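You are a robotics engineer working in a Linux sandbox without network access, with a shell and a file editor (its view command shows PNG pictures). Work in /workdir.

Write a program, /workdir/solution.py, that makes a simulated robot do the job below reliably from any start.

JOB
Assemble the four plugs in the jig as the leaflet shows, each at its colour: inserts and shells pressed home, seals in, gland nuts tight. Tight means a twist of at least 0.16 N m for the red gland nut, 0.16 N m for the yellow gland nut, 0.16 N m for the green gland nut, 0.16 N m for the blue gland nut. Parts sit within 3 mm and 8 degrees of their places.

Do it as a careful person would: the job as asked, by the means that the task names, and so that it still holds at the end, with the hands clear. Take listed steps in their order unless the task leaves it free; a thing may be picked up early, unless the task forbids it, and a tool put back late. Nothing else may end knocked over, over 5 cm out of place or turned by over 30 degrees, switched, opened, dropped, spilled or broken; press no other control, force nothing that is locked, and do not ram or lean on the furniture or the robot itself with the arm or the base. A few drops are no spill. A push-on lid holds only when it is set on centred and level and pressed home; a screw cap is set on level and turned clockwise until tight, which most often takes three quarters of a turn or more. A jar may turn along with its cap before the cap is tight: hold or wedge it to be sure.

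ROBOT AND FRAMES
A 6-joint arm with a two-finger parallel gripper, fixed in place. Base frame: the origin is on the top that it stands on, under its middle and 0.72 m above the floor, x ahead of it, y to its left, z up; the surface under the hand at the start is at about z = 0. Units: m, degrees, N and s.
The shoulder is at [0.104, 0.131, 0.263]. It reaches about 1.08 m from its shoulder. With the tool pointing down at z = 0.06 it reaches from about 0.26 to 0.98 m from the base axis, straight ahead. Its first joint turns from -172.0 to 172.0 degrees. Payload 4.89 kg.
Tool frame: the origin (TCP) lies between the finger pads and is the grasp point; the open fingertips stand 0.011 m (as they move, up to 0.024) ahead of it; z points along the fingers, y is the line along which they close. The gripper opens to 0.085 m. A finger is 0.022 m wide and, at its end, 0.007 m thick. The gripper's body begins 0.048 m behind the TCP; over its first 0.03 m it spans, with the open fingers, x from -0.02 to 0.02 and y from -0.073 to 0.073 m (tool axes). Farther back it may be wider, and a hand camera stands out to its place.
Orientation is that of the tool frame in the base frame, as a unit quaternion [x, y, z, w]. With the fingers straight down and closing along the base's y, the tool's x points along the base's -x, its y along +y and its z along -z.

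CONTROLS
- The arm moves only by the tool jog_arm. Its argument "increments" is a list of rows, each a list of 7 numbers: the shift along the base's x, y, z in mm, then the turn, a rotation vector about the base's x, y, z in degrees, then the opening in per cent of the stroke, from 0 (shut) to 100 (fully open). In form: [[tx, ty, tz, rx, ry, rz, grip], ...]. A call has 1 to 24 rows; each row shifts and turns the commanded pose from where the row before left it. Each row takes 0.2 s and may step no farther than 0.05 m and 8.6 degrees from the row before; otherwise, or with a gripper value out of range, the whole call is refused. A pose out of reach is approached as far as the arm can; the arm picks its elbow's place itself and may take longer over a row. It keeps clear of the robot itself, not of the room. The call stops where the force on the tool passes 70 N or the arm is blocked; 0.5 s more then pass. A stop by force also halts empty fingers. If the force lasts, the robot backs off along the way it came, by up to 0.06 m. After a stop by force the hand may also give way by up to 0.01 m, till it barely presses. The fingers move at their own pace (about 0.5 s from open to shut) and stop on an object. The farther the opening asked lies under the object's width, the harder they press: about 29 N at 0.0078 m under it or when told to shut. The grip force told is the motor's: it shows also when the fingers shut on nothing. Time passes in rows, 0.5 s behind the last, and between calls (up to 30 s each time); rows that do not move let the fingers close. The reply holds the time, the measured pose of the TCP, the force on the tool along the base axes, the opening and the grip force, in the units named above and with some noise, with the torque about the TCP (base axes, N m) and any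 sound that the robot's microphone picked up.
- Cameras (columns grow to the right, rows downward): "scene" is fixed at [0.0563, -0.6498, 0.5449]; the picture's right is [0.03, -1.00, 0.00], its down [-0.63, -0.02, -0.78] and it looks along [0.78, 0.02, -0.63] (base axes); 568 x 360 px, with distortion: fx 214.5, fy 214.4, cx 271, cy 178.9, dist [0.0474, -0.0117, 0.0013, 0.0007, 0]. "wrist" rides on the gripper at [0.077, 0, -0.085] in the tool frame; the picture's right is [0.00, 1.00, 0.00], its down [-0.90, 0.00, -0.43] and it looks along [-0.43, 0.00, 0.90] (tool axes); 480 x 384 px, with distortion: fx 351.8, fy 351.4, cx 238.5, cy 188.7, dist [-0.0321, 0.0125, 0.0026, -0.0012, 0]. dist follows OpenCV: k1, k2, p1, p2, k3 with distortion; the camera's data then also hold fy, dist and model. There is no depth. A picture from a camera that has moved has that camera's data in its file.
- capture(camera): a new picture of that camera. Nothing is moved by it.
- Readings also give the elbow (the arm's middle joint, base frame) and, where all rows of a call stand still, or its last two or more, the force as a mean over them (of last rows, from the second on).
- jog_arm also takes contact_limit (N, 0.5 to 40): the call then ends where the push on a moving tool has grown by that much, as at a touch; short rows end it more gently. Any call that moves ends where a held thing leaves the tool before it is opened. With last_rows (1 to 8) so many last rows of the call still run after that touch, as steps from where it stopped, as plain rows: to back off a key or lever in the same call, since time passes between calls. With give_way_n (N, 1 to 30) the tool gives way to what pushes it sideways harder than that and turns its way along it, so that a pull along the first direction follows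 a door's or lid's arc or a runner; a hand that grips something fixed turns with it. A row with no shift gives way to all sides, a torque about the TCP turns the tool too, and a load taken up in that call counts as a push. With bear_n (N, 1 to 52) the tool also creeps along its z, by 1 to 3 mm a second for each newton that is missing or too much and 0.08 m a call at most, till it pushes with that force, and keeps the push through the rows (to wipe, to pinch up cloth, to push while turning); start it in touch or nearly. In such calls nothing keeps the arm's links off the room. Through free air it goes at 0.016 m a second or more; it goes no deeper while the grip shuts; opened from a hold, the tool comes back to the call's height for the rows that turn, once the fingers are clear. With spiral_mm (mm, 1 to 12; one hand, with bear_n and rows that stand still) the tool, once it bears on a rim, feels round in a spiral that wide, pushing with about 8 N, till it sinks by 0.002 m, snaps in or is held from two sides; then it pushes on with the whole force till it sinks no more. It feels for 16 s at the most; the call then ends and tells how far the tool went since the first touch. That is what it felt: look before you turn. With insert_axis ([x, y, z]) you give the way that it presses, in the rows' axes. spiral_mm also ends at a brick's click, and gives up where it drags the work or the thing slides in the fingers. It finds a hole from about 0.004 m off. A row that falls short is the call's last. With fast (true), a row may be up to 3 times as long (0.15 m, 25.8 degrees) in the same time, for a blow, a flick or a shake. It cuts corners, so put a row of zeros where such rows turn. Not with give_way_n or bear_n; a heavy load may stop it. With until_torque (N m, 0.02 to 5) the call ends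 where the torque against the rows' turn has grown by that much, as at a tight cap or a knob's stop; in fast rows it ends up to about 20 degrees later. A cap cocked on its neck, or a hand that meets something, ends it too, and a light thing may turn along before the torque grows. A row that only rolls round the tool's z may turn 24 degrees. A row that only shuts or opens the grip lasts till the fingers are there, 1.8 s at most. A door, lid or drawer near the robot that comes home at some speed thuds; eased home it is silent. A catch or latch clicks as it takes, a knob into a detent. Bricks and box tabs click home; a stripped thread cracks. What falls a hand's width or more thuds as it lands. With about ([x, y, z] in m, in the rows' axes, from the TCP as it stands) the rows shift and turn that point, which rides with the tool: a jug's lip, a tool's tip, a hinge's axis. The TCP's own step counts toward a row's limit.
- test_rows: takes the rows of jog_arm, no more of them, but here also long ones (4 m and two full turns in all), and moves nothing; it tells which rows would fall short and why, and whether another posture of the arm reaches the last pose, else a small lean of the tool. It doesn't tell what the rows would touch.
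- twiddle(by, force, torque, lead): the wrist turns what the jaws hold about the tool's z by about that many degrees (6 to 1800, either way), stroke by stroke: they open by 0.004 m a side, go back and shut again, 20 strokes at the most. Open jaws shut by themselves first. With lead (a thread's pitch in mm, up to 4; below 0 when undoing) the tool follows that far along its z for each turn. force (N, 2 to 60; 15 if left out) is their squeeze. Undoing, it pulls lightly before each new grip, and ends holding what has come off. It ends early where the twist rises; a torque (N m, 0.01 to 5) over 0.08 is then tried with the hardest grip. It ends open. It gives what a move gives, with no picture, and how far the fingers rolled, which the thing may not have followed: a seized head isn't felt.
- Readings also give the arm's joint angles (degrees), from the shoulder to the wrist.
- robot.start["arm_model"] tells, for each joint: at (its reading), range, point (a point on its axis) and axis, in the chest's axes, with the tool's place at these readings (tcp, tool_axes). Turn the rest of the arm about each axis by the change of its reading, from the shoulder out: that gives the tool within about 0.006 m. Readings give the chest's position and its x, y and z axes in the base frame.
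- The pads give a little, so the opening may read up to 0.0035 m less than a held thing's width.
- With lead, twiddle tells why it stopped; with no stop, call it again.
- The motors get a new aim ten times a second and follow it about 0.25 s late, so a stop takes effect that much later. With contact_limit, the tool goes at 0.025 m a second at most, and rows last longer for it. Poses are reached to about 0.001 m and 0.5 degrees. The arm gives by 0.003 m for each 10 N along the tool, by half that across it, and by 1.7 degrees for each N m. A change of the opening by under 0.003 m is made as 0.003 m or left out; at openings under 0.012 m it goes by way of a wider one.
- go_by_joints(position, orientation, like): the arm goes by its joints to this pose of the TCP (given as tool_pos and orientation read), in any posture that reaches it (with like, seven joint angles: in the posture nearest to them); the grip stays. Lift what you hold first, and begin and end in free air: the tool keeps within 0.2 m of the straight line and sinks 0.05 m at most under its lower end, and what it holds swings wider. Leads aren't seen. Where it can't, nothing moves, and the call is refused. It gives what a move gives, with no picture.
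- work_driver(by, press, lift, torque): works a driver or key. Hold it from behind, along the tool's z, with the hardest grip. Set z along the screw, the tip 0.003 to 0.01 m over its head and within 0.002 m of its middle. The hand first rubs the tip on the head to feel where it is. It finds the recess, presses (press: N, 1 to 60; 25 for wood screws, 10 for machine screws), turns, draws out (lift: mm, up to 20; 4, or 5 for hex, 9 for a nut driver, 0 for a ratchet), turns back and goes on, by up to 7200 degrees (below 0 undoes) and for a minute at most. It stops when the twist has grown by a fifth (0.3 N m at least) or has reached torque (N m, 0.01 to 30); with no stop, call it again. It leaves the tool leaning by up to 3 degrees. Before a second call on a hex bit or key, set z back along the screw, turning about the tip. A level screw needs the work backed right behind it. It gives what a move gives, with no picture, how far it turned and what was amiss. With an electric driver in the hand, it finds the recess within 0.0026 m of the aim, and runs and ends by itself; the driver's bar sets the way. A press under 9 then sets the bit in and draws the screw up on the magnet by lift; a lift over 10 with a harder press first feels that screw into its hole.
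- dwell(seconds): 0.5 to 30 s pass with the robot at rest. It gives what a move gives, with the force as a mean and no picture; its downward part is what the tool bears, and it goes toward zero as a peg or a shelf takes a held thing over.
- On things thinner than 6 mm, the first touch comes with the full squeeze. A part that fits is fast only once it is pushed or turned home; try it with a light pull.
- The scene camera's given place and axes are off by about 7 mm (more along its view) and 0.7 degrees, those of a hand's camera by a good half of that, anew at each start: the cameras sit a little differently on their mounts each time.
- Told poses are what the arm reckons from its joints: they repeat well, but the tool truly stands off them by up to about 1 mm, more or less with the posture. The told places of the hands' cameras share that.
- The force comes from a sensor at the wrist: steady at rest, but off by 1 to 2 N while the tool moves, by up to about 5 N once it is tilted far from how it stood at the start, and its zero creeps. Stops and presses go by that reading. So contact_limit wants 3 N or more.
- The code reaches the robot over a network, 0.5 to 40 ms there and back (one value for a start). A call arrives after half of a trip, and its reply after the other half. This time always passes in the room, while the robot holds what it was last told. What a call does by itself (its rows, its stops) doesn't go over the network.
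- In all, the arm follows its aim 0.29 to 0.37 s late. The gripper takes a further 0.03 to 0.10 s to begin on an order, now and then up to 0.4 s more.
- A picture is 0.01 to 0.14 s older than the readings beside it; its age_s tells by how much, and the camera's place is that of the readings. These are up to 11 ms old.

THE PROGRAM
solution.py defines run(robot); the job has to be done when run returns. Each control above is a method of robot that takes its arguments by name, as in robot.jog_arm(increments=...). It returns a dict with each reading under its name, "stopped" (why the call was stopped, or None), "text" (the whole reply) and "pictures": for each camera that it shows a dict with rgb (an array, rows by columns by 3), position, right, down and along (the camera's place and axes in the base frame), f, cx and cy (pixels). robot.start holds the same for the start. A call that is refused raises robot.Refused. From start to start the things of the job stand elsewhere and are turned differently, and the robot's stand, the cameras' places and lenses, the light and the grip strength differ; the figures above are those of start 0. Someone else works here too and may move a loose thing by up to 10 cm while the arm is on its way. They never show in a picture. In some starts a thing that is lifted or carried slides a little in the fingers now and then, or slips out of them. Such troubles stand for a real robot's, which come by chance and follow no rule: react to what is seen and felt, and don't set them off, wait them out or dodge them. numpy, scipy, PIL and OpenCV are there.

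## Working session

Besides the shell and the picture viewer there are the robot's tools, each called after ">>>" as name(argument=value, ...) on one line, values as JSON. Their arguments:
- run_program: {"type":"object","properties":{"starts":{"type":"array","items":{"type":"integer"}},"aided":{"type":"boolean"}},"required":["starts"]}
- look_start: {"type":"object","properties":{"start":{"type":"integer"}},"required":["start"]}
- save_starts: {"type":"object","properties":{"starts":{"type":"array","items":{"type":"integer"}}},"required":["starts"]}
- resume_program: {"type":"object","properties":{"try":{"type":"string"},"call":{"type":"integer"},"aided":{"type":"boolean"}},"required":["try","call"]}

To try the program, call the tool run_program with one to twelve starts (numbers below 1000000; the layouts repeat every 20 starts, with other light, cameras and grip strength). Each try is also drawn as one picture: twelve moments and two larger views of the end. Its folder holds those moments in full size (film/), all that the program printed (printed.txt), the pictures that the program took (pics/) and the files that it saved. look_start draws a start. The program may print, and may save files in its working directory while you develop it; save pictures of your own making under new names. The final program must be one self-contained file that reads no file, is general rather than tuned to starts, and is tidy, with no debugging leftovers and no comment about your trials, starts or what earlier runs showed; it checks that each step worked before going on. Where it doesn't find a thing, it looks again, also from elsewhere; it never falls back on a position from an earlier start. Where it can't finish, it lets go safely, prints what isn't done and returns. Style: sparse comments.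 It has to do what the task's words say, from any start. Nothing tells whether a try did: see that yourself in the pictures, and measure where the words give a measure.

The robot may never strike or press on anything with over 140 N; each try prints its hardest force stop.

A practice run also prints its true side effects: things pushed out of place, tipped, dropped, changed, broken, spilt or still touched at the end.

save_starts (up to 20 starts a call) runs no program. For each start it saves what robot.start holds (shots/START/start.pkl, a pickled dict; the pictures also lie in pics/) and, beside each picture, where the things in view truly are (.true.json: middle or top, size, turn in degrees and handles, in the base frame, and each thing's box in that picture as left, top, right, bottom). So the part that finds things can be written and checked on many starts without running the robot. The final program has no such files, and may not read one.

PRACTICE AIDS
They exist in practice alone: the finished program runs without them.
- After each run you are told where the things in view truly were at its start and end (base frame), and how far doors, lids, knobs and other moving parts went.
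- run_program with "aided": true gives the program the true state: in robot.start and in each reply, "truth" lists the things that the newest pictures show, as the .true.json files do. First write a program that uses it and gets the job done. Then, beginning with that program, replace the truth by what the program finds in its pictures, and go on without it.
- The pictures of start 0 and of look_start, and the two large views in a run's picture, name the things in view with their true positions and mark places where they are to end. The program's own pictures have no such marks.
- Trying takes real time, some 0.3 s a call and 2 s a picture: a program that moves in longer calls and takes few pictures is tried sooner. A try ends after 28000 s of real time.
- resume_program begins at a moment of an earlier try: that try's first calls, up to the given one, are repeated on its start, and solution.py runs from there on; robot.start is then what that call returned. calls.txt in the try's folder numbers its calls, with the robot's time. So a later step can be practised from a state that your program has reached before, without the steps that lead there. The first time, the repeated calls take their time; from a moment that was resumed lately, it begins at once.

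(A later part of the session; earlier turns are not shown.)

```bash
cd /workdir; cat src/70_stock.py src/75_grasp.py src/40_parts.py
```

```text
# ---------------------------------------------------------------- keeping track of the parts

class Stock:
    """Finds the loose parts, and finds them again when they are no longer where they were."""
    NEAR_SPOTS = ((-170, -90), (-370, -70), (-370, 190), (-170, 210), (170, 190), (370, 170), (370, -70), (170, -130))
    FAR_SPOTS = ((0, -230), (-280, -220), (-500, 40), (-330, 320), (-270, 60), (0, 110), (270, 40), (330, 320), (520, 100), (330, -220))

    def __init__(self, pilot):
        self.pilot, self.bench = pilot, pilot.bench
        self.parts = [Part(shape, "black" if shape is SEAL else colour) for shape in (INSERT, SHELL, SEAL, NUT) for colour in COLOURS]
        self.bench.parts = self.parts
        self.unfound = set()

    def missing(self):
        return [part for part in self.parts if part.pose is None]

    def put(self, part, pose):
        part.pose = pose
        self.bench.changed()

    def masked(self, views, keep=None):
        hulls = [part.hull() for part in self.bench.placed_parts() if part is not keep]
        return [view.without(hulls, 1) for view in views]

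    def survey(self, spots, views):
        for x, y in spots:
            target = self.bench.frame.to_world([x, y, 0]) - SHOULDER * [1, 1, 0]
            target = target * max(1, 300 / np.linalg.norm(target)) + SHOULDER * [1, 1, 0]
            view = self.pilot.look(target, 380, unlike=views[-1:])
            if view:
                views.append(view)

    def take(self, views=()):
        """Looks over the bench for the parts that have no place."""
        views = list(views)
        self.survey(self.NEAR_SPOTS, views)
        self.bench.find_furnishings(views)
        self.forget_gone(views)
        for spots in ((), self.FAR_SPOTS):
            if self.missing():
                self.survey(spots, views)
                for colour, spot in self.identify(views)[:8]:
                    if any(part.colour == colour for part in self.missing()) and self.is_free(spot):
                        close = []
                        for slant_wanted in (22, 42, 32):
                            close += filter(None, [self.pilot.look(spot, 220, slant_wanted, unlike=close)])
                        self.identify(close, spot)
        self.unfound = set(self.missing())

    def is_free(self, point):
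        return all(np.linalg.norm(part.centre - point) > 0.5 * part.shape.radius + 6 for part in self.bench.placed_parts())

    def identify(self, views, near=None):
        """Gives poses to the missing parts that the views show; returns the spots that stay unexplained."""
        centre, half = ((0, 30), (600, 380)) if near is None else (self.bench.frame.to_local(near), (48, 48))
        cells = self.bench.frame.to_world(np.array([level_grid(centre, half, 4, z) for z in (9, 21, 35, 47)]))
        spots = []
        for colour, points in sightings(views, {part.colour for part in self.missing()}, cells).items():
            spots += [(colour, point) for point in points[self.bench.in_the_open(points)][:30]]
        doubtful = []
        for upright_only in (True, False):
            others, options, doubtful = self.masked(views), [], []
            for colour, spot in spots:
                for shape in {part.shape for part in self.missing() if part.colour == colour} if self.is_free(spot) else ():
                    options.append((*recognise(shape, colour, spot, others, upright_only), shape, colour, spot))
            for quality, pose, shape, colour, spot in sorted(options, key=first, reverse=True):
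                wanted = [part for part in self.missing() if (part.shape, part.colour) == (shape, colour)]
                if wanted and quality > (0.72 if upright_only or near is None else LIKELY) and self.is_free(pose.p):
                    self.put(wanted[0], pose)
                elif wanted and not any(other is spot for _, other in doubtful):
                    doubtful.append((colour, spot))
        return doubtful

    def is_gone(self, part, views):
        """Whether the views show something else where the part should be."""
        spots = part.pose.to_world(np.r_[RADIALS[::3], 0.5 * RADIALS[::3]] * 0.8 * part.shape.width / 2 + part.shape.middle)
        shares = [view.at(view.shade(part.colour), spots).mean() for view in views if view.at(view.clear, spots).min() > 0.99]
        return len(shares) >= 2 and max(shares) < 0.25

    def forget_gone(self, views, keep=None):
        for part in self.bench.placed_parts():
            if part.station is None and part is not keep and self.is_gone(part, self.masked(views, part)):
                self.put(part, None)

    def has_moved(self, part, view):
        return likeness(part.shape, part.colour, part.pose, self.masked([view], part)) < 0.45

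    def locate(self, part):
        """Takes close looks at a part till its pose is sure."""
        views, quality = [], 0
        for slant_wanted in (22, 35, 45, 30):
            views += filter(None, [self.pilot.look(part.centre, 190, slant_wanted, unlike=views)])
            if len(views) < 2:
                continue
            quality, pose = recognise(part.shape, part.colour, part.centre, self.masked(views, part))
            if quality > SURE - 0.03 * len(views) + 0.03 or self.is_gone(part, views):
                break
        if quality < LIKELY:
            self.put(part, None)
            raise Trouble(f"the {part} is not where it was")
        self.put(part, pose)
        self.forget_gone(views, part)


# ---------------------------------------------------------------- choosing grasps

# Where the pads take a part: (height on its axis, width there, offset across the pad, depth behind the fingertip, cost).
HOLDS = {
    INSERT: [(7.5, 31, 0, 4.2, 0), (8, 31, 7, 3, 0.6), (8, 31, -7, 3, 0.6), (-0.6, 37, 0, 6, 0.8), (-0.6, 37, 5, 4.5, 1.1), (-0.6, 37, -5, 4.5, 1.1)],
    SHELL: [(-7, 37.4, 0, 6, 0), (-2, 37.4, 0, 6, 0.2)],
    SEAL: [(4.5, 13, 0, 3, 0), (0, 13, 0, 4, 0.1), (1, 13, 6, 3.5, 0.4), (1, 13, -6, 3.5, 0.4), (5, 13, 7.5, 2.5, 1), (5, 13, -7.5, 2.5, 1)],
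    NUT: [(0, 27.8, 0, 6, 0), (2, 27.8, 0, 4, 0.2), (0, 27.8, 6, 5, 0.5), (0, 27.8, -6, 5, 0.5)]}
RESTING_TILTS = {INSERT: (48, 142), SHELL: (0, 90), SEAL: (0, 90), NUT: (0, 90)}
HOME_HEIGHT = {INSERT: 3.0, SHELL: 26.5, SEAL: 49.5, NUT: 50.7}
# How far above its home a part may be let go.
RISES = {INSERT: (1, 5, 9), SHELL: (0,), SEAL: (0, 3), NUT: (6.3,)}
FINGER_PLAY = 6.0
REGRASP_COST = 6.0


class Grasps:
    """Tool poses in a part's frame, closing across its axis."""

    def __init__(self, shape, pose):
        up = pose.R[2]
        phase = bearing(up) if slant(up) > 20 else 0.0
        spin, lean, index = grid(phase + np.arange(0, 360, 15), np.arange(-170, 181, 10), range(len(HOLDS[shape]))).T
        height, width, across, depth, cost = np.array(HOLDS[shape], float)[index.astype(int)].T
        R = rot_z(spin) @ rot_y(lean) @ TOOL_DOWN
        contact = np.c_[across, 0 * across, fingertip(width) - depth]
        p = height[:, None] * UP - (R @ contact[..., None])[..., 0]
        keep = np.ones(len(R), bool)
        if shape is INSERT:
            corners = (grid([-11, 11], [0], [0, -30]) + fingertip(31) * UP) @ R.transpose(0, 2, 1) + p[:, None]
            keep = (width > 31) | (corners[..., 2].min(1) > 2.4)
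        self.R, self.p, self.width, self.contact = R[keep], p[keep], width[keep], contact[keep]
        self.plain = ((lean == 0) & (index == 0))[keep]
        self.cost = cost[keep] + 0.3 * ~self.plain


class Planner:
    """Plans how a part gets to its station, by way of rests on the bench where one grasp will not do."""

    def __init__(self, bench, part, station):
        self.bench, self.part = bench, part
        shape = part.shape
        self.grasps = grasps = Grasps(shape, part.pose)
        homes = list(itertools.product(range(0, 360, 180 if shape is INSERT else 15), RISES[shape]))
        self.places = [station @ Pose(rot_z(spin), (HOME_HEIGHT[shape] + rise) * UP) for spin, rise in homes]
        self.values = np.array([0.1 * (rise - RISES[shape][0]) for _, rise in homes])
        self.homes = len(homes)
        self.pick_costs = self.costs([part.pose], grasps.R, grasps.p, grasps.width)[0] + grasps.cost
        usable = grasps.plain | (shape is INSERT)
        self.put_costs = np.full((self.homes, len(usable)), np.inf)
        self.put_costs[:, usable] = self.costs(self.places, grasps.R[usable], grasps.p[usable], grasps.width[usable])
        if self.totals().min() > REGRASP_COST:
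            self.add_rests()

    def costs(self, places, R, p, widths):
        """How awkward each grasp is at each place; infinite where the hand does not fit."""
        place_R, place_p = stack(places)
        tool_R, tool_p = place_R[:, None] @ R, p @ place_R.transpose(0, 2, 1) + place_p[:, None]
        tilt, incline = slant(-tool_R[..., 2]), np.abs(90 - slant(tool_R[..., 1]))
        costs = np.full(tilt.shape, np.inf)
        for width in np.unique(widths):
            chosen = np.argwhere((tilt < 72) & (incline < 26) & (widths == width))
            for i, j in (batch.T for batch in np.array_split(chosen, len(chosen) // 1500 + 1) if len(batch)):
                room = self.bench.room(tool_R[i, j], tool_p[i, j], hand_points(width + FINGER_PLAY), self.part)
                posture = Posture(tool_R[i, j], tool_p[i, j])
                cost = 2.5 * ramp(room, 7, 1) + (tilt[i, j] / 38) ** 2 + incline[i, j] / 10 + 2 * posture.strain + ramp(np.abs(posture.roll), 155, 170)
                costs[i, j] = np.where(room > 1, cost, np.inf)
        return costs

    def totals(self):
        return self.pick_costs + (self.put_costs + self.values[:, None]).min(0)

    def add_rests(self):
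        if len(self.places) > self.homes:
            return
        shape, grasps, spot = self.part.shape, self.grasps, self.bench.work_spot(self.part)
        rests, extras = [], []
        for tilt in RESTING_TILTS[shape]:
            rolls = {0: [0], 48: [90, 270], 142: [90, 270]}.get(tilt, range(0, 360, 30))
            for heading, roll, drop in itertools.product(range(0, 360, 30), rolls, (0, 2, 4) if tilt == 0 else (0,)):
                R = rot_z(heading) @ rot_y(tilt) @ rot_z(roll)
                rests.append(Pose(R, spot + (drop - (shape.hull @ R.T)[:, 2].min()) * UP))
                extras.append(0.6 * drop + 3 * sum(R[:, 2] @ earlier.axis > 0.9 for earlier in self.part.rests))
        costs = self.costs(rests, grasps.R, grasps.p, grasps.width)
        onward = finish = (self.put_costs + self.values[:, None]).min(0)
        for _ in range(3):
            values = REGRASP_COST + np.array(extras) + (costs + grasps.cost + onward).min(1)
            onward = np.minimum(finish, (costs + values[:, None]).min(0))
        self.places += rests
        self.values, self.put_costs = np.r_[self.values, values], np.r_[self.put_costs, costs]

    def picks(self, hand):
        """Grasps in the order of merit, each unlike those before it: (tool pose, width, contact point)."""
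        grasps = self.grasps
        R, p = self.part.pose.R @ grasps.R, self.part.pose.to_world(grasps.p)
        fresh = np.ones(len(R), bool)
        for attempt in range(14):
            if attempt == 6 or not np.isfinite(self.totals()[fresh]).any():
                self.add_rests()
            totals = np.where(fresh, self.totals() + effort(hand, R, p) / 12, np.inf)
            best = totals.argmin()
            if np.isfinite(totals[best]):
                fresh &= (R * R[best]).sum((1, 2)) < 1 + 2 * np.cos(np.radians(24))
                yield Pose(R[best], p[best]), grasps.width[best], grasps.contact[best]

    def puts(self, hand, in_hand, width):
        """Places for the part as it now sits in the hand, best first: (pose, whether it is the station)."""
        grasp = in_hand.inverse()
        tried = set()
        for _ in range(2):
            costs = self.costs(self.places, grasp.R[None], grasp.p[None], np.array([width]))[:, 0] + self.values
            costs += effort(hand, *stack([place @ grasp for place in self.places])) / 8
            if self.part.shape is not INSERT and slant(-grasp.axis) > 6:
                costs[:self.homes] = np.inf
            for best in [i for i in np.argsort(costs) if i not in tried and np.isfinite(costs[i])][:6]:
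                tried.add(best)
                yield self.places[best], best < self.homes
            self.add_rests()


# ---------------------------------------------------------------- the parts' shapes

RADIALS = rot_z(np.arange(0, 360, 15))[:, :, 0]


def spread(a, b, step=1.2):
    count = max(1, int(round(np.linalg.norm(b - a) / step)))
    return a + (np.arange(count)[:, None] + 0.5) / count * (b - a)


class Lathe:
    """A round solid; its section runs counter-clockwise through (radius, z)."""

    def __init__(self, section, x=0.0):
        self.section, self.offset = np.array(section, float), np.array([x, 0.0, 0.0])
        steps = np.roll(self.section, -1, 0) - self.section
        self.normals = unit(steps[:, ::-1] * [1, -1])
        self.map = np.zeros((480, 240), np.uint8)
        cv2.fillPoly(self.map, [((self.section + [0, 30]) * 8).round().astype(np.int32)], 1)
        rings = [RADIALS * r + z * UP + self.offset for r, z in self.section]
        self.pieces = [np.r_[a, b] for a, b, step in zip(rings, rings[1:], steps) if step[1] > 0]

    def inside(self, points):
        q = points - self.offset
        rows, columns = ((q[..., 2] + 30) * 8).round().astype(int), (np.hypot(q[..., 0], q[..., 1]) * 8).round().astype(int)
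        return self.map[rows.clip(0, 479), columns.clip(0, 239)] > 0

    def edges(self, eye):
        eye = eye - self.offset
        for i, ((r, z), normal) in enumerate(zip(self.section, self.normals)):
            if r > 0:
                count = int(2 * np.pi * r / 1.2)
                frames = rot_z(np.arange(count) * 360 / count)
                ring = frames[:, :, 0] * r + z * UP
                facing = [((frames[:, :, 0] * n[0] + n[1] * UP) * (eye - ring)).sum(1) for n in (self.normals[i - 1], normal)]
                shows = (facing[0] * facing[1] < 0) | (self.normals[i - 1] @ normal < 0.5)
                yield ring[shows] + self.offset, frames[shows, :, 1]
            if normal[0] > 0.05:
                cosine = (r - normal[1] * (eye[2] - z) / normal[0]) / max(np.hypot(*eye[:2]), 1e-6)
                for side in (-1, 1) if abs(cosine) < 1 else ():
                    radial = rot_z(bearing(eye) + side * np.degrees(np.arccos(cosine)))[:, 0]
                    a, b = (radial * radius + height * UP for radius, height in self.section[[i, (i + 1) % len(self.section)]])
                    yield spread(a, b) + self.offset, np.tile(unit(b - a), (len(spread(a, b)), 1))


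class Box:
    def __init__(self, centre, half):
        self.centre, self.half = np.array(centre, float), np.array(half, float)
        self.pieces = [self.centre + grid([-1, 1], [-1, 1], [-1, 1]) * self.half]

    def inside(self, points):
        return (np.abs(points - self.centre) < self.half).all(-1)

    def edges(self, eye):
        for a, b in itertools.combinations(self.pieces[0], 2):
            if np.count_nonzero(a - b) == 1:
                yield spread(a, b), np.tile(unit(b - a), (len(spread(a, b)), 1))


class Shape:
    """A part about the middle of its bounding box, z up as it sits in the plug."""

    def __init__(self, name, body, extras=()):
        self.name, self.body, self.solids = name, body, [body, *extras]
        self.pieces = [piece for solid in self.solids for piece in solid.pieces]
        self.hull = np.unique(np.concatenate(self.pieces).round(2), axis=0)
        self.radius = np.linalg.norm(self.hull, axis=1).max()
        self.width = 2 * self.hull[:, 0].max()
        self.half_height = round(self.hull[:, 2].max())
        self.middle = np.average([piece.mean(0) for piece in body.pieces], 0, [np.ptp(piece, axis=0).prod() for piece in body.pieces])

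    def edges(self, eye, solids=None):
        """Points of the outline and creases that show from the eye, with their directions."""
        points, directions = (np.concatenate(items) for items in zip(*(edge for solid in solids or self.solids for edge in solid.edges(eye))))
        sight = points[:, None] + unit(eye - points)[:, None] * np.r_[0.6, 1.2, np.arange(2, 46, 1.5)][:, None]
        outward = unit(points * [1, 1, 0]) * 0.15
        hidden = np.any([solid.inside(sight + outward[:, None]) for solid in self.solids], 0).any(1)
        return points[~hidden], directions[~hidden]


INSERT = Shape("insert", Lathe([(0, -2.6), (18.4, -2.6), (18.5, 1.3), (15.5, 1.3), (15.5, 11.9), (0, 11.9)]), [
    *(Lathe([(0, -22), (1, -22), (1.9, -20), (1.9, -2.6), (0, -2.6)], x) for x in (-PIN_X, PIN_X)),
    *(Box((x, 0, 16), (2.9, 3.95, 4.05)) for x in (-PIN_X, PIN_X)),
    *(Lathe([(0, 20), (2.15, 20), (2.15, 21.8), (0, 21.8)], x) for x in (-PIN_X, PIN_X)),
    Box((0, 0, 16.3), (0.75, 3.75, 4.4))])
SHELL = Shape("shell", Lathe([(16, -21.7), (18.45, -21.7), (18.7, -18), (18.7, 4.7), (17.7, 7.9), (12, 12), (10.1, 14.2),
                              (9.7, 21.7), (6.9, 21.7), (6.9, 8), (16, 2)]))
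NUT = Shape("gland nut", Lathe([(10, -10.6), (13.5, -10.6), (13.9, -7), (13.9, 7), (13, 11), (4.7, 11), (4.7, 8.3), (10, 8.3)]))
SEAL = Shape("seal", Lathe([(3.6, -8.6), (6.25, -8.6), (6.55, -6.5), (6.55, 6.5), (6.25, 8.6), (3.6, 8.6)]))
BLOCK = Shape("block", Box((0, 0, 0), (BLOCK_HALF, BLOCK_HALF, BLOCK_HEIGHT / 2)))


class Part:
    """A part; its pose is None while it is in the hand or not found."""

    def __init__(self, shape, colour):
        self.shape, self.colour = shape, colour
        self.pose, self.station, self.tries, self.rests = None, None, 0, []

    def __str__(self):
        return self.shape.name if self.shape is SEAL else f"{self.colour} {self.shape.name}"

    @property
    def centre(self):
        return self.pose.p

    def solids(self):
        return [self.pose.to_world(piece) for piece in self.shape.pieces]

    def hull(self):
        return self.pose.to_world(self.shape.hull)
```

```bash
cd /workdir; cat src/60_arm.py src/50_bench.py; cat dev.py dev_main.py; cat tmp/sum.sh
```

```text
# ---------------------------------------------------------------- moving and looking

class Arm:
    """Keeps track of the commanded pose, which the rows of jog_arm build on."""

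    def __init__(self, robot):
        self.robot = robot
        self.reply = robot.start
        self.aim, self.aim_known = self.pose, False
        self.asked_gap = self.gap
        self.snaps = self.popped = 0
        self.told_mount = self.mount = self.pose.inverse() @ told_camera(robot.start["pictures"]["wrist"])
        self.bench_tint = None

    @property
    def pose(self):
        return Pose(Rotation.from_quat(self.reply["orientation"]).as_matrix(), 1000 * np.array(self.reply["tool_pos"]))

    @property
    def gap(self):
        return 1000 * self.reply["opening"]

    @property
    def load(self):
        """The force on the tool, and the torque about the vertical."""
        return np.r_[self.reply["force"], self.reply["wrist_torque"][2]]

    @property
    def roll(self):
        return Posture(self.aim.R, self.aim.p).roll

    def note(self, reply):
        """Keeps a reply, and count of the push fits heard to snap in and of those that have popped out."""
        self.reply = reply
        for sound in re.findall("snap|pop", "".join(re.findall("heard:.*", reply["text"]))):
            self.snaps += sound == "snap"
            self.popped = max(self.popped + (1 if sound == "pop" else -1), 0)

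    def rows(self, poses):
        grip = float(np.clip(100 * self.asked_gap / FULL_GAP, 0, 100))
        return [[*(b.p - a.p).tolist(), *to_rotvec(b.R @ a.R.T).tolist(), grip] for a, b in zip([self.aim] + poses, poses)]

    def follow(self, poses, **options):
        """Runs through the poses; tells whether the call ran to its end."""
        for begin in range(0, len(poses), 24):
            chunk = poses[begin:begin + 24]
            self.note(self.robot.jog_arm(increments=self.rows(chunk), **options))
            start, self.aim = self.aim, chunk[-1]
            if self.reply["stopped"] and "contact_limit" in options:
                way = unit(self.aim.p - start.p)
                self.aim, self.aim_known = Pose(self.aim.R, start.p + way * (way @ (self.pose.p - start.p))), False
                return False
            if self.reply["stopped"] or "fall short" in self.reply["text"]:
                self.aim, self.aim_known = self.pose, False
                return False
        return True

    def line(self, goal, step=45.0, **options):
        return self.follow(straight(self.aim, goal, step), **options)

    def lift(self, by, step=45.0, **options):
        return self.line(self.aim.shifted(by * UP), step, **options)

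    def steer(self, point, goal):
        """Moves by what a point of the tool measurably lacks to its goal; the joints' play is not chased."""
        lack = goal - self.pose.to_world(point)
        lack[:2] = unit(lack[:2]) * max(np.linalg.norm(lack[:2]) - 0.4, 0)
        if np.linalg.norm(lack) > 0.15:
            self.line(self.aim.shifted(lack), 10, contact_limit=5)

    def set_gap(self, gap):
        self.asked_gap = gap
        self.follow([self.aim] * 2)

    def anchor(self):
        """Makes the commanded pose exactly known again; the hand has to be in free air."""
        if self.aim_known and np.linalg.norm(self.aim.p - self.pose.p) < 1.3 and np.linalg.norm(to_rotvec(self.aim.R @ self.pose.R.T)) < 0.8:
            return
        try:
            self.note(self.robot.go_by_joints(position=(self.aim.p / 1000).tolist(), like=list(self.reply["joint angles"]),
                                              orientation=Rotation.from_matrix(self.aim.R).as_quat().tolist()))
            self.aim_known = True
        except self.robot.Refused:
            self.aim = self.pose

    def can_follow(self, poses):
        spread = [poses[i] for i in np.unique(np.linspace(len(poses) - 1, 0, min(len(poses), 24)).round().astype(int))]
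        try:
            return "would fall short" not in self.robot.test_rows(increments=self.rows(spread))
        except self.robot.Refused:
            return True

    def picture(self, mask_fingers=True):
        picture = self.robot.capture(camera="wrist")["pictures"]["wrist"]
        tool = Pose(told_camera(picture).R @ self.told_mount.R.T, self.pose.p)
        view = View(picture, tool @ self.mount, self.bench_tint)
        view.tool = tool
        fingers = finger_outline(self.gap) if mask_fingers else []
        return view.without([tool.to_world(np.concatenate(piece)) for finger in fingers for piece in zip(finger, finger[1:])])


def stack(poses):
    return np.array([pose.R for pose in poses]), np.array([pose.p for pose in poses])


class Pilot:
    """Finds free ways over the bench and places to look from."""

    def __init__(self, arm, bench):
        self.arm, self.bench = arm, bench
        self.held, self.in_hand = None, None

    def outline(self, gap):
        points = hand_points(gap)
        return np.r_[points, self.in_hand.to_world(self.held.shape.hull[::4])] if self.held else points

    def ways(self, a, b):
        """Ways between two poses: direct, over the top, and round by the front of the bench, if need be wide of the leaflet."""
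        frame = self.bench.frame
        routes = [[]]
        for front, wide in ((np.inf, 0), (90, 0), (90, 40), (-60, 0), (-60, 40)):
            for height in (85, 100, 115, 130, 145, 170, 210, 250, 295):
                sides = []
                for end in (a, b):
                    x, y, z = frame.to_local(end.p)
                    x += wide * np.sign(x) * (y > 130)
                    sides.append([Pose(end.R, frame.to_world(p)) for p in ((x, y, max(z, min(height, 145))), (x, min(y, front), max(z, height)))])
                if front == np.inf and height < 200:
                    routes += [sides[0][1:], sides[1][1:]]
                routes.append(sides[0] + sides[1][::-1])
        for route in routes:
            stops = [a] + route + [b]
            legs = [swing(s, t) for s, t in zip(stops, stops[1:]) if np.abs(s.p - t.p).max() + np.abs(s.R - t.R).max() > 1e-6]
            if all(legs):
                yield sum(legs, [])

    def way_to(self, goal, gap):
        points = self.outline(gap)
        start = self.arm.aim
        ends = self.bench.room(*stack([start, goal]), points)
        tight, refusals = [], 0
        for way in self.ways(start, goal):
            if not way:
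                return [goal]
            R, p = stack([pose for s, t in zip([start] + way, way) for pose in straight(s, t, 16, 4)])
            travelled = [np.linalg.norm((p - end.p)[:, :2], axis=1) + 2 * np.linalg.norm(to_rotvec(R @ end.R.T), axis=1) for end in (start, goal)]
            room = self.bench.room(R, p - np.minimum(np.min(travelled, 0) / 5, 12)[:, None] * UP, points)
            allowed = np.min([end - 1.5 + 0.1 * t for end, t in zip(ends, travelled)], 0)
            if (room >= np.minimum(allowed, 15)).all():
                if self.arm.can_follow(way):
                    return way
                refusals += 1
                if refusals == 3:
                    return None
            elif (room >= np.minimum(allowed, 5)).all():
                tight.append(way)
        return next((way for way in tight[:3] if self.arm.can_follow(way)), None)

    def go(self, goal, gap=None):
        """Travels to the goal; tells whether there was a way."""
        arm = self.arm
        way = self.way_to(goal, arm.gap if gap is None else max(gap, arm.gap))
        if way is None:
            return False
        if gap is not None:
            arm.asked_gap = gap
        if not arm.follow(way + [goal]):
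            raise Trouble("the arm was stopped on its way: " + str(arm.reply["stopped"]))
        arm.anchor()
        return True

    def look(self, target, distance, slant_wanted=22.0, azimuth=None, unlike=()):
        """A picture of a point from the handiest free place, or None."""
        arm = self.arm
        options = grid(np.arange(0, 360, 15), [8, 22, 32, 42, 52, 62], [1, 1.25, 1.6])
        azimuths, slants, farther = options.T
        sight = arm.mount.R @ unit(np.array([0, -0.1, 1]))
        R = rot_z(azimuths) @ rot_y(np.degrees(np.arctan2(-sight[0], sight[2])) - slants) @ TOOL_DOWN
        rays = R @ sight
        p = target - rays * (distance * farther)[:, None] - R @ arm.mount.p
        cost = np.abs(slants - slant_wanted) / 10 + 6 * (farther - 1) + effort(arm.aim, R, p) / 2 + 2 * Posture(R, p).strain
        if azimuth is not None:
            cost += np.abs(wrap(azimuths - azimuth)) / 8
        for view in unlike:
            cost += 10 * ramp(np.degrees(np.arccos(np.clip(rays @ unit(target - view.camera.p), -1, 1))), 42, 10)
        cost[self.bench.room(R, p - 10 * UP, self.outline(FULL_GAP)) < 15] = np.inf
        cost[~Posture(R, p).in_reach] = np.inf
        for best in np.argsort(cost)[:6]:
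            if np.isfinite(cost[best]) and self.go(Pose(R[best], p[best]), FULL_GAP):
                view = arm.picture()
                self.bench.carve([view])
                return view
        return None


def effort(start, R, p):
    """Roughly the seconds that the arm takes from a pose to others."""
    roll = np.abs(Posture(R, p).roll - Posture(start.R, start.p).roll)
    lean = np.degrees(np.arccos(np.clip(R[..., 2] @ start.axis, -1, 1)))
    return np.maximum(np.hypot(roll, lean) / 42, np.linalg.norm(p - start.p, axis=-1) / 240)


# ---------------------------------------------------------------- what stands on the bench

class Bench:
    """A height map laid along the jig; y runs from the jig towards the leaflet and the wall."""
    HALF, COARSE, FINE = np.array([760.0, 560.0]), 5.0, 1.25
    LEVELS = np.r_[np.arange(0, 91, 3), 100, 115, 130, 160, 190, 220, 250, 280]
    UNKNOWN, WALL = 110.0, 415.0

    def __init__(self, jig):
        self.jig = jig
        self.frame = Pose(jig.R, jig.p * [1, 1, 0])
        self.local = level_grid((0, 0), self.HALF, self.COARSE, 0)
        self.cells = self.frame.to_world(self.local)
        self.carved = np.full(self.cells.shape[:2], self.UNKNOWN)
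        self.parts, self.block = [], None
        self.leaflet, self.leaflet_half = self.frame @ Pose(np.eye(3), [0, 145, 0]), LEAFLET_HALF + 160
        self.fields = {}

    def changed(self):
        self.fields = {}

    def carved_by(self, views, heights):
        """Whatever lies on a ray that ends on bare bench is free air."""
        heights = heights.copy()
        for view in views:
            bare = cv2.erode((view.shade("bench") * view.clear > 0.5).astype(np.float32), np.ones((3, 3)))
            for z in (0, 12, 25, 40, 60, 80):
                todo = heights > z
                heights[todo] = np.where(view.at(bare, self.cells[todo] + z * UP) > 0.5, z, heights[todo])
        return heights

    def carve(self, views):
        self.carved = self.carved_by(views, self.carved)
        self.changed()

    def match(self, solid, ignored, yaws, outside):
        """Where a footprint fits best: solid within, free round it. Outside tells how far points lie beyond it."""
        around = level_grid((0, 0), (250, 120), self.COARSE, 0)
        guesses = []
        for yaw in yaws:
            beyond = outside(*(around @ rot_z(yaw)).transpose(2, 0, 1)[:2])
            inner, ring = (cv2.filter2D(np.where(ignored, 0.6, image), -1, where / where.sum())
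                           for image, where in ((solid, beyond < 0), (~solid, (beyond > 0) & (beyond < 15))))
            score = inner ** 3 * ring * (np.abs(self.local[..., :2]) < (480, 280)).all(-1)
            guesses.append((score.max(), Pose(self.frame.R @ rot_z(yaw), self.cells[np.unravel_index(score.argmax(), score.shape)])))
        return max(guesses, key=first)

    def find_furnishings(self, views):
        """Places the leaflet by its foot, and the slotted block."""
        heights = self.carved_by(views, np.full(self.carved.shape, self.UNKNOWN))
        x, y = np.moveaxis(self.local[..., :2], -1, 0)
        score, foot = self.match(heights > 0, (y < 100) | (y > 320) | (np.abs(x) > 400), np.arange(-12, 12.1, 0.5),
                                 lambda x, y: np.where(y > 25, 99, np.maximum(np.abs(x) - LEAFLET_HALF, -y)))
        if score > 0.6:
            self.leaflet, self.leaflet_half = foot, LEAFLET_HALF
        ignored = self.covered(self.boxes()[:1], 0) | (from_plate(self.cells) < 70)
        score, pose = self.match(heights > BLOCK_HEIGHT + 1, ignored, np.arange(0, 90, 3.0), lambda x, y: np.maximum(np.abs(x), np.abs(y)) - BLOCK_HALF)
        views = best_views(views, pose.p, 70, 6)
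        if score > 0.45 and views:
            self.block = fit_edges(BLOCK, pose.shifted(BLOCK_HEIGHT / 2 * UP), views, [6, 6, 0.2, 0, 0, 5], reach=4)
        self.changed()

    def behind_leaflet(self, points, margin):
        x, y = np.moveaxis(self.leaflet.to_local(points)[..., :2], -1, 0)
        return np.where(np.abs(x) < self.leaflet_half + margin, np.maximum(y + margin, 0), 0)

    def boxes(self):
        return [(self.jig, JIG_HALF, JIG_HEIGHT)] + ([(self.block, (BLOCK_HALF, BLOCK_HALF), BLOCK_HEIGHT)] if self.block else [])

    def covered(self, boxes, margin):
        return np.any([(np.abs(pose.to_local(self.cells)[..., :2]) < np.add(half, margin)).all(-1) for pose, half, _ in boxes], 0)

    def in_the_open(self, points):
        """Which points lie on the bench, the jig or the block, rather than on the leaflet or the robot."""
        low = ndimage.uniform_filter(((self.carved < 25) | self.covered(self.boxes(), 0)).astype(np.float32), 13)
        is_low = ndimage.map_coordinates(low, (self.to_index(points) * self.FINE / self.COARSE).T, order=0) > 0.3
        return is_low & (self.behind_leaflet(points, 0) < 3) & (from_plate(points) > 20)

    def placed_parts(self):
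        return [part for part in self.parts if part.pose is not None]

    def round_about(self, part):
        return np.linalg.norm((self.cells - part.centre)[..., :2], axis=-1) < part.shape.radius + 20

    def strange_things(self):
        """Heights of everything but the jig, the block and the parts."""
        heights, y = self.carved.copy(), self.local[..., 1]
        heights[ndimage.binary_opening(heights == self.UNKNOWN, np.ones((20, 20))) & (y > 150)] = LEAFLET_HEIGHT
        heights[self.covered(self.boxes(), 20) | (self.behind_leaflet(self.cells, 25) > 0)] = 0
        for part in self.placed_parts():
            heights[self.round_about(part)] = 0
        heights = np.maximum(heights, np.minimum(LEAFLET_SLOPE * self.behind_leaflet(self.cells, 12), LEAFLET_HEIGHT))
        heights[y > self.WALL] = 999
        return heights

    def to_index(self, points):
        return (self.frame.to_local(points)[..., :2] + self.HALF) / self.FINE

    def heights(self, without):
        size = (2 * self.HALF / self.FINE).astype(int) + 1
        heights = cv2.resize(self.strange_things().astype(np.float32), tuple(size[::-1]), interpolation=cv2.INTER_NEAREST)
        patches = [(pose.to_world(grid([-half[0], half[0]], [-half[1], half[1]], [0])), top) for pose, half, top in self.boxes()]
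        patches.append((SHOULDER + 135 * rot_z(np.arange(0, 360, 20))[:, :, 0], 270))
        for part in self.placed_parts():
            if part is not without:
                patches += [(points, points[:, 2].max()) for points in part.solids()]
        for points, top in patches:
            corners = self.to_index(points)[:, ::-1]
            low = np.clip(corners.min(0).astype(int), 0, size[::-1] - 1)
            window = heights[low[1]:max(int(corners[:, 1].max()) + 2, 0), low[0]:max(int(corners[:, 0].max()) + 2, 0)]
            if window.size:
                stamp = np.zeros(window.shape, np.float32)
                cv2.fillConvexPoly(stamp, cv2.convexHull(((corners - low) * 16).round().astype(np.int32)), float(top), shift=4)
                np.maximum(window, stamp, out=window)
        return heights

    def clearance(self, points, without=None):
        """Level distance from each point to the nearest thing that reaches up to it."""
        if without not in self.fields:
            heights = self.heights(without)
            self.fields = {**dict(list(self.fields.items())[-1:]), without: np.array([
                (4 * self.FINE * cv2.distanceTransform((heights <= level).astype(np.uint8), cv2.DIST_L2, 5).clip(0, 50)).astype(np.uint8)
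                for level in self.LEVELS])}
        field = self.fields[without]
        i, j = np.moveaxis(np.clip(self.to_index(points).round().astype(int), 0, np.array(field.shape[1:]) - 1), -1, 0)
        level = np.searchsorted(self.LEVELS, points[..., 2] - 1.5, "right") - 1
        return np.where(level < 0, -1.0, np.minimum(field[level, i, j] / 4 - self.FINE / 2, from_plate(points) - 1))

    def work_spot(self, without):
        """A free and handy place in front of the jig."""
        spots = self.frame.to_world(grid(np.arange(-200, 201, 20), np.arange(-240, -90, 20), [0]))
        around = np.concatenate([RADIALS * radius + height * UP for radius, height in ((0, 2), (50, 2), (100, 20), (160, 50))])
        free = np.minimum(self.clearance(spots[:, None] + around, without), 30).mean(1)
        free += np.minimum(self.clearance(spots + 2 * UP, without), 50)
        free -= 30 * ramp(Posture(TOOL_DOWN, spots).heading, -88, -103) + np.abs(np.linalg.norm((spots - SHOULDER)[:, :2], axis=1) - 520) / 60
        for earlier in without.rests[:-1]:
            free -= 12 * ramp(np.linalg.norm((spots - earlier.p)[:, :2], axis=1), 120, 0)
        return spots[np.argmax(free)]

    def room(self, R, p, points, without=None):
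        """For tool poses, the least clearance of these tool points and of the arm; negative out of reach."""
        posture = Posture(R, p)
        hand = self.clearance(points @ np.swapaxes(R, -1, -2) + p[..., None, :], without).min(-1)
        links = posture.links()
        arm_clear = (self.clearance(links[..., 3:, :] - 58 * UP, without) > 55).all(-1)
        from_wall = self.WALL - self.frame.to_local(links)[..., 1] - 60
        under_shelf = (links[..., 2] + 60 < np.interp(from_wall, [20, 170, 215, 216], [420, 600, 600, 9999])).all(-1)
        return np.where(posture.in_reach & arm_clear & under_shelf, hand, -9.0)
"""Development wrapper: logs what the program does."""
import sys,pickle,time,traceback
import numpy as np
np.set_printoptions(precision=1,suppress=True,linewidth=170)
LOG=None
def say(*a):
    global LOG
    if LOG is None: LOG=open('log.txt','w')
    print(*a,file=LOG,flush=True)
class Spy:
    def __init__(s,robot):
        s.r=robot; s.start=robot.start; s.Refused=robot.Refused; s.last=robot.start; s.n=0; s.f=open('shots.pkl','wb'); s.tag=''; s.t0=time.time(); s.truth=robot.start.get('truth')
    def __getattr__(s,name):
        def call(**k):
            s.n+=1
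            try: r=getattr(s.r,name)(**k)
            except s.Refused as e: say(s.n,name,'REFUSED',e); raise
            if name=='capture':
                s.truth=r.get('truth',s.truth)
                pickle.dump(dict(n=s.n,tag=s.tag,pictures=r['pictures'],truth=r.get('truth'),**{q:s.last[q] for q in('tool_pos','orientation','opening')}),s.f); s.f.flush()
                say(s.n,'capture',s.tag)
            elif name=='test_rows':
                if 'would fall short' in r: say(s.n,'test_rows short:',str(r['would fall short'])[:200])
            else:
                s.last=r
                std=('time','tool_pos','orientation','force','wrist_torque','opening','grasp_force','joint angles','elbow','joints allow','chest','mean force')
                ex=' / '.join(l for l in r['text'].split('\n') if not l.startswith(std))
                say(s.n,f"t={r['time']:.0f}",name[:3],len(k.get('increments',[])),{a:b for a,b in k.items() if a not in('increments','like','position','orientation')} or '',np.array(r['tool_pos'])*1000,'F',r['force'],'T',r['wrist_torque'],'gap',round(r['opening']*1000,1),r['grasp_force'],'j6',r['joint angles'][-1],ex[:250])
            return r
        return call
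def load(path):
    out=[]
    with open(path,'rb') as f:
        while True:
            try: out.append(pickle.load(f))
            except EOFError: return out
def short(x):
    import lib
    if isinstance(x,lib.Pose):
        return f"<{x.p[0]:.1f} {x.p[1]:.1f} {x.p[2]:.1f} tilt {lib.slant(x.axis):.1f} x@{lib.bearing(x.R[:,0]):.0f}>"
    if isinstance(x,(float,np.floating)): return f"{x:.2f}"
    if isinstance(x,(lib.Part,str,bool,np.bool_,int)) or x is None: return str(x)
    if isinstance(x,lib.Shape): return x.name
    if isinstance(x,tuple): return '('+', '.join(short(y) for y in x)+')'
    return '.'
def watch(lib,spy):
    """Logs entry and exit of the main steps."""
    import cv2,os
    def wrap(owner,name,after=None):
        f=getattr(owner,name,None)
        if f is None: return
        def g(*a,**k):
            spy.tag=name; say('>>',name,*[short(x) for x in a[1:]],'call',spy.n)
            try: r=f(*a,**k)
            except lib.Trouble as e:
                say('!!',name,e)
                if name in('carry',) and 'no place' in str(e): dump(a[0])
                raise
            except Exception:
                say('!!! EXC',name,traceback.format_exc()[-500:]); raise
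            finally:
                if after:
                    try: after(*a)
                    except Exception as e: say('   (watch failed)',repr(e))
            if name=='reach' and r is None: dump(a[0],a[1])
            if r is not None and short(r)!='.': say('<<',name,short(r))
            return r
        setattr(owner,name,g)
    def dump(h,part=None):
        b=h.bench; P=lambda p:p and (p.R,p.p)
        pickle.dump(dict(leaflet=P(b.leaflet),leaflet_half=b.leaflet_half,jig=P(b.jig),block=P(b.block),carved=b.carved.astype('f2'),parts=[(P(p.pose),p.station) for p in b.parts],part=b.parts.index(part or h.pilot.held),aim=P(h.arm.aim),in_hand=P(h.pilot.in_hand),width=h.width),open(f'state_{spy.n}.pkl','wb')); say('== dumped',spy.n)
    def truth_of(part,pose):
        key={'gland nut':'nut'}.get(part.shape.name,part.shape.name)
        ts=[t for t in spy.truth or [] if t['name'].endswith(key) and (key=='seal' or t['name'].startswith(part.colour))]
        if not ts or pose is None: return ''
        t=min(ts,key=lambda t:np.linalg.norm(np.array(t['centre'])*1000-pose.p))
        return f"err {pose.p-np.array(t['centre'])*1000} true tilt {t['tilt']}"+(f" dyaw {lib.wrap(lib.bearing(pose.R[:,0])-t['yaw'],180):.1f}" if key=='insert' and t['tilt']<10 else '')
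    picture=lib.Arm.picture
    def keep(a,*x,**k): a.last_view=picture(a,*x,**k); return a.last_view
    lib.Arm.picture=keep
    def ready(j): P=lambda p:(p.R,p.p); pickle.dump(dict(jig=P(j.bench.jig),mount=P(j.arm.mount),told=P(j.arm.told_mount)),open('meta2.pkl','wb')); say('== leaflet',j.bench.frame.to_local(j.bench.leaflet.p),j.bench.leaflet_half)
    wrap(lib.Job,'get_ready',ready)
    def located(s,part): say('== located',part,short(part.pose),truth_of(part,part.pose))
    def held(s):
        v=s.arm.last_view; part=s.pilot.held; h=s.pilot.in_hand; pose=v.tool@h
        say('== in hand',h.p,f'lean {np.degrees(np.arctan2(h.axis[0],-h.axis[2])):.1f}',round(float(lib.likeness(part.shape,part.colour,pose,[v])),2),truth_of(part,pose))
        im=np.ascontiguousarray(np.clip(v.rgb[:,:,::-1]*1.2,0,255).astype(np.uint8))
        for p in v.project(pose.to_world(part.shape.edges(pose.to_local(v.camera.p))[0])): cv2.circle(im,(int(p[0]*16),int(p[1]*16)),10,(255,255,255),-1,cv2.LINE_AA,4)
        cv2.imwrite(f'hold_{spy.n:04d}.jpg',im)
    def taken(s,*a):
        for p in s.parts:
            if p.pose is None or lib.slant(p.pose.axis)>10: say('== stock',p,short(p.pose))
    wrap(lib.Stock,'locate',located); wrap(lib.Stock,'take',taken); wrap(lib.Handler,'check_hold',held)
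    def moved(s,part,view): say('== hover',part,round(float(lib.likeness(part.shape,part.colour,part.pose,s.masked([view],part))),2),truth_of(part,part.pose))
    wrap(lib.Stock,'has_moved',moved)
    for n in('reach','nudge','pick','carry','set_down','fit','feed','press','let_go','push','put_away'): wrap(lib.Handler,n)
    for n in('tighten','run_down','wring','reseat'): wrap(lib.Wrench,n)
    for n in('move_on','recover','install','fasten','take_off'): wrap(lib.Job,n)
import sys; sys.path.insert(0,'/workdir')
import lib
from lib import *
from dev import *
def run(robot):
    t0=time.time(); spy=Spy(robot); watch(lib,spy)
    lib.print=lambda *a:(say('PRINT',*a),'not done' in str(a) and print(*a))
    try: lib.run(spy)
    except Exception: say(traceback.format_exc()); print(traceback.format_exc()[-600:])
    say('real',time.time()-t0,'cpu',time.process_time()); print('real',round(time.time()-t0),'cpu',round(time.process_time()),'calls',spy.n)
#!/bin/bash
# troubles, regrasps, nut rounds of a run
for d in /workdir/runs/$1_*; do echo "--- ${d##*_} takes $(grep -c '^>> take ' $d/log.txt) rests $(grep -c '^>> set_down' $d/log.txt) refused $(grep -c 'test_rows short' $d/log.txt) | $(grep '^<< \(press\|tighten\)' $d/log.txt | awk '{printf "%s%.2f ", substr($2,1,1), $3}')"; grep "^PRINT" $d/log.txt | grep -v assembled | sed 's/PRINT Trouble: //; s/the arm was stopped on its way: stopped in row [0-9]*://' | cut -c1-60 | uniq -c | tr -s ' ' | tr '\n' ';'; echo; done
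```

```bash
cd /workdir; grep -n "fingers met something" runs/029_start28/log.txt | head -3; n=$(grep -n "fingers met something" runs/029_start28/log.txt | head -1 | cut -d: -f1); sed -n "$((n-32)),$((n+3))p" runs/029_start28/log.txt | cut -c1-260; cat src/15_hand.py | sed -n 1,113p
```

```text
292:!! pick the fingers met something on the way to the green insert
293:!! move_on the fingers met something on the way to the green insert
294:!! install the fingers met something on the way to the green insert
193 capture take
195 t=271 jog 9  [450.6 -11.8 209.4] F [0.1, -1.2, 0.7] T [0.2, 0.05, 0.0] gap 85.2 0.1 j6 87.0 
196 t=272 go_ 0  [450.  -10.9 208.2] F [0.3, -1.5, 0.6] T [0.23, 0.09, -0.01] gap 85.2 0.1 j6 87.2 
197 capture take
199 t=276 jog 16  [ 470.4 -340.3  275.3] F [-0.6, -0.3, 0.4] T [0.05, -0.08, 0.0] gap 85.2 0.0 j6 36.4 
200 capture take
202 t=280 jog 14  [ 397.4 -710.6  274.6] F [-0.4, -0.4, 0.4] T [0.08, -0.06, 0.0] gap 85.2 0.1 j6 -45.1 
203 capture take
205 t=283 jog 7  [ 245.2 -891.9  208.4] F [1.0, -1.5, -1.0] T [0.18, 0.04, 0.11] gap 85.2 0.1 j6 -78.2 
206 capture take
208 t=287 jog 16  [ 295.1 -833.5  238.6] F [-0.7, -0.2, 0.8] T [0.06, -0.11, 0.0] gap 85.2 0.0 j6 54.9 
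209 capture take
211 t=290 jog 6  [ 144.7 -681.6  275.3] F [-0.9, 0.1, 0.5] T [0.01, -0.13, 0.0] gap 85.2 0.1 j6 11.0 
212 capture take
== stock green insert <273.0 -340.9 19.1 tilt 143.5 x@20>
>> move_on green insert green call 212
>> locate green insert call 212
214 t=300 jog 10  [ 270.  -351.2  118. ] F [-0.1, -0.3, 0.3] T [0.06, -0.02, -0.01] gap 85.2 0.0 j6 27.4 
215 capture locate
217 t=304 jog 14  [ 279.  -343.5  117.6] F [-0.6, 0.2, 0.5] T [0.0, -0.08, -0.02] gap 85.2 0.1 j6 139.0 
218 capture locate
== located green insert <273.5 -341.2 19.5 tilt 141.5 x@19> err [-0.5 -0.2  0.5] true tilt 142
>> reach green insert . call 218
220 t=312 jog 18  [ 271.8 -336.7   76.9] F [-0.8, 0.2, 0.8] T [0.01, -0.11, 0.0] gap 43.6 0.0 j6 -7.4 
<< reach <271.8 -336.6 38.4 tilt 178.5 x@110>
222 capture reach
>> has_moved green insert . call 222
== hover green insert 0.86 err [-0.5 -0.2  0.5] true tilt 142
<< has_moved False
>> pick green insert <271.8 -336.6 38.4 tilt 178.5 x@110> call 222
223 t=315 jog 4 {'contact_limit': 6} [ 271.8 -336.4   40.1] F [-0.4, 0.2, 0.8] T [0.03, -0.07, -0.01] gap 43.6 0.0 j6 -7.3 stopped in row 4: the force on the tool changed by as much as was asked; the commanded pose now lies on the row's line, as far along as t
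224 t=316 jog 3  [ 271.9 -336.8   77.2] F [-0.2, -0.2, -0.2] T [0.03, -0.03, -0.04] gap 43.6 0.0 j6 -7.4 
!! pick the fingers met something on the way to the green insert
!! move_on the fingers met something on the way to the green insert
!! install the fingers met something on the way to the green insert
PRINT Trouble: the fingers met something on the way to the green insert.


# ---------------------------------------------------------------- the robot's build

SHOULDER = np.array([60.0, 0.0, 263.0])
UPPER_ARM, FOREARM, SIDE_STEP, WRIST_LINK, HAND_LENGTH = 425.0, 392.0, 133.0, 100.0, 242.0
PLATE_CENTRE, PLATE_HALF = np.array([0.0, -30.0, 87.0]), np.array([153.0, 187.0, 19.0])
# The first joint's limit at the camera mast, by the slope of the upper arm.
MAST_SLOPES, MAST_HEADINGS = (30, 50, 64, 72, 78, 88, 98, 108, 120), (-127, -115, -107.5, -107.5, -113, -113, -105.5, -105.5, -112)
MAX_ROLL = 170.0
FULL_GAP = 85.0


def from_plate(points):
    """Distance from the plate that carries the arm and overhangs the bench."""
    return np.linalg.norm(np.maximum(np.abs(points - PLATE_CENTRE) - PLATE_HALF, 0), axis=-1)


def fingertip(gap):
    """How far the fingertips stand ahead of the TCP."""
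    return np.sqrt(57.15 ** 2 - ((gap - 11) / 2) ** 2) - 32.85


def finger_sections(gap):
    """Cross-sections of one finger from its tip back: (z, half width, inner y, outer y)."""
    tip, inner = fingertip(gap), gap / 2
    return np.array([(tip, 11, inner, inner + 7.5), (tip - 12, 11, inner, inner + 7.5),
                     (tip - 15, 11, inner, inner + 11.5), (tip - 34, 13.5, inner, inner + 16),
                     (tip - 42, 15, inner, inner + 29), (-48, 20, 0.7 * inner, max(inner + 32, 58)),
                     (-72, 20, 0.7 * inner, max(inner + 32, 64))])


def finger_outline(gap):
    z, half, inner, outer = finger_sections(gap).T
    return np.array([[np.c_[sx * half, sy * y, z] for sx, y in ((-1, inner), (1, inner), (1, outer), (-1, outer))]
                     for sy in (-1, 1)]).transpose(0, 2, 1, 3)


def hand_points(gap):
    """Points on the fingers, the gripper's body and its camera, in the tool frame."""
    sections = finger_sections(gap)
    points = []
    for back in (0, 6, 12, 16, 25, 34, 42, 52, 64, 78, 90):
        z = sections[0, 0] - back
        half, inner, outer = (np.interp(-z, -sections[:, 0], sections[:, i]) for i in (1, 2, 3))
        across = np.linspace(inner, outer, 2 + int((outer - inner) / 14))
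        points.append(grid(np.linspace(-half, half, 5 if back == 0 else 3), np.r_[across, -across], [z]))
    ring = rot_z(np.arange(0, 360, 30))[:, :, 0] * 42
    points += [ring - z * UP for z in (74, 100, 130, 160, 190)]
    points += [grid([-20, 0, 20], [-14, 0, 14], [-48]), grid([-62, -48], [-25, 0, 25], [-66, -118]),
               grid([62, 84, 106], [-46, -23, 0, 23, 46], [-66, -104])]
    return np.concatenate(points)


class Posture:
    """The arm's joints for one or many tool poses."""

    def __init__(self, R, p):
        z = R[..., 2]
        self.wrist = p - HAND_LENGTH * z
        flat = self.wrist - SHOULDER
        radius = np.hypot(flat[..., 0], flat[..., 1])
        self.heading = bearing(flat) - np.degrees(np.arcsin(np.minimum(SIDE_STEP / radius, 1)))
        frame = rot_z(self.heading)
        ahead, self.left = frame[..., 0], frame[..., 1]
        self.out = unit(np.cross(z, self.left))
        self.roll = np.degrees(np.arctan2((R[..., 1] * self.out).sum(-1), -(R[..., 0] * self.out).sum(-1)))
        self.knuckle = self.wrist - WRIST_LINK * self.out - SIDE_STEP * self.left
        span = self.knuckle - SHOULDER
        length = np.linalg.norm(span, axis=-1)
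        bend = np.arccos(np.clip((UPPER_ARM ** 2 + length ** 2 - FOREARM ** 2) / (2 * UPPER_ARM * length), -1, 1))
        rise = np.arctan2(span[..., 2], (span * ahead).sum(-1)) + bend
        self.elbow = SHOULDER + UPPER_ARM * (np.cos(rise)[..., None] * ahead + np.sin(rise)[..., None] * UP)
        fold = (unit(self.knuckle - self.elbow) * -self.out).sum(-1)
        from_mast = self.heading - np.interp(np.degrees(rise), MAST_SLOPES, MAST_HEADINGS)
        self.strain = ramp(length, 770, 810) + ramp(length, 220, 155) + ramp(radius, 260, 190) + 0.5 * ramp(from_mast, 4, 0)
        self.in_reach = ((length < 810) & (length > 155) & (radius > 190) & (from_mast > 0) & (self.heading < 100)
                         & (np.abs(self.roll) <= MAX_ROLL) & (np.abs((z * self.left).sum(-1)) < 0.83) & (fold < 0.3))

    def links(self):
        """Centres of balls of radius 60 that cover the forearm and the wrist."""
        forearm = [self.elbow + t * (self.knuckle - self.elbow) for t in (0, 0.25, 0.5, 0.7, 0.85, 1)]
        return np.stack(forearm + [self.knuckle + y * self.left for y in (65, SIDE_STEP)] + [self.wrist], -2)


def rolled(z, p, roll):
    """The orientations with this finger direction and this angle of the last joint."""
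    out = Posture(np.stack([z, z, z], -1), p).out
    x = (turn(z, roll) @ -out[..., None])[..., 0]
    return np.stack([x, np.cross(z, x), z], -1)


def straight(a, b, step=45.0, step_degrees=8.0):
    spin = to_rotvec(b.R @ a.R.T)
    count = int(max(1, np.ceil(np.linalg.norm(b.p - a.p) / step), np.ceil(np.linalg.norm(spin) / step_degrees)))
    return [Pose(from_rotvec(spin * t) @ a.R, a.p + t * (b.p - a.p)) for t in np.arange(1, count + 1) / count]


def swing(a, b):
    """Poses on an arc round the arm's base, along which the last joint stays in its range; none where it would have to jump."""
    ends = []
    for pose in (a, b):
        flat = pose.p - SHOULDER
        ends.append(np.r_[bearing(flat), np.hypot(*flat[:2]), pose.p[2], pose.axis @ rot_z(bearing(flat)), Posture(pose.R, pose.p).roll])
    for count in range(1, 120):
        v = ends[0] + np.linspace(0, 1, count + 1)[:, None] * (ends[1] - ends[0])
        frames = rot_z(v[:, 0])
        p = frames[:, :, 0] * v[:, 1:2] + v[:, 2:3] * UP + SHOULDER * [1, 1, 0]
        R = rolled(unit((frames @ v[:, 3:6, None])[..., 0]), p, v[:, 6])
        spins = np.linalg.norm(to_rotvec(R[1:] @ R[:-1].transpose(0, 2, 1)), axis=1)
        if np.linalg.norm(np.diff(p, axis=0), axis=1).max() < 48 and spins.max() < 8.4 and count > abs(v[-1, 6] - v[0, 6]) / 30:
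            return [Pose(*pose) for pose in zip(R[1:], p[1:])]
    return []
```

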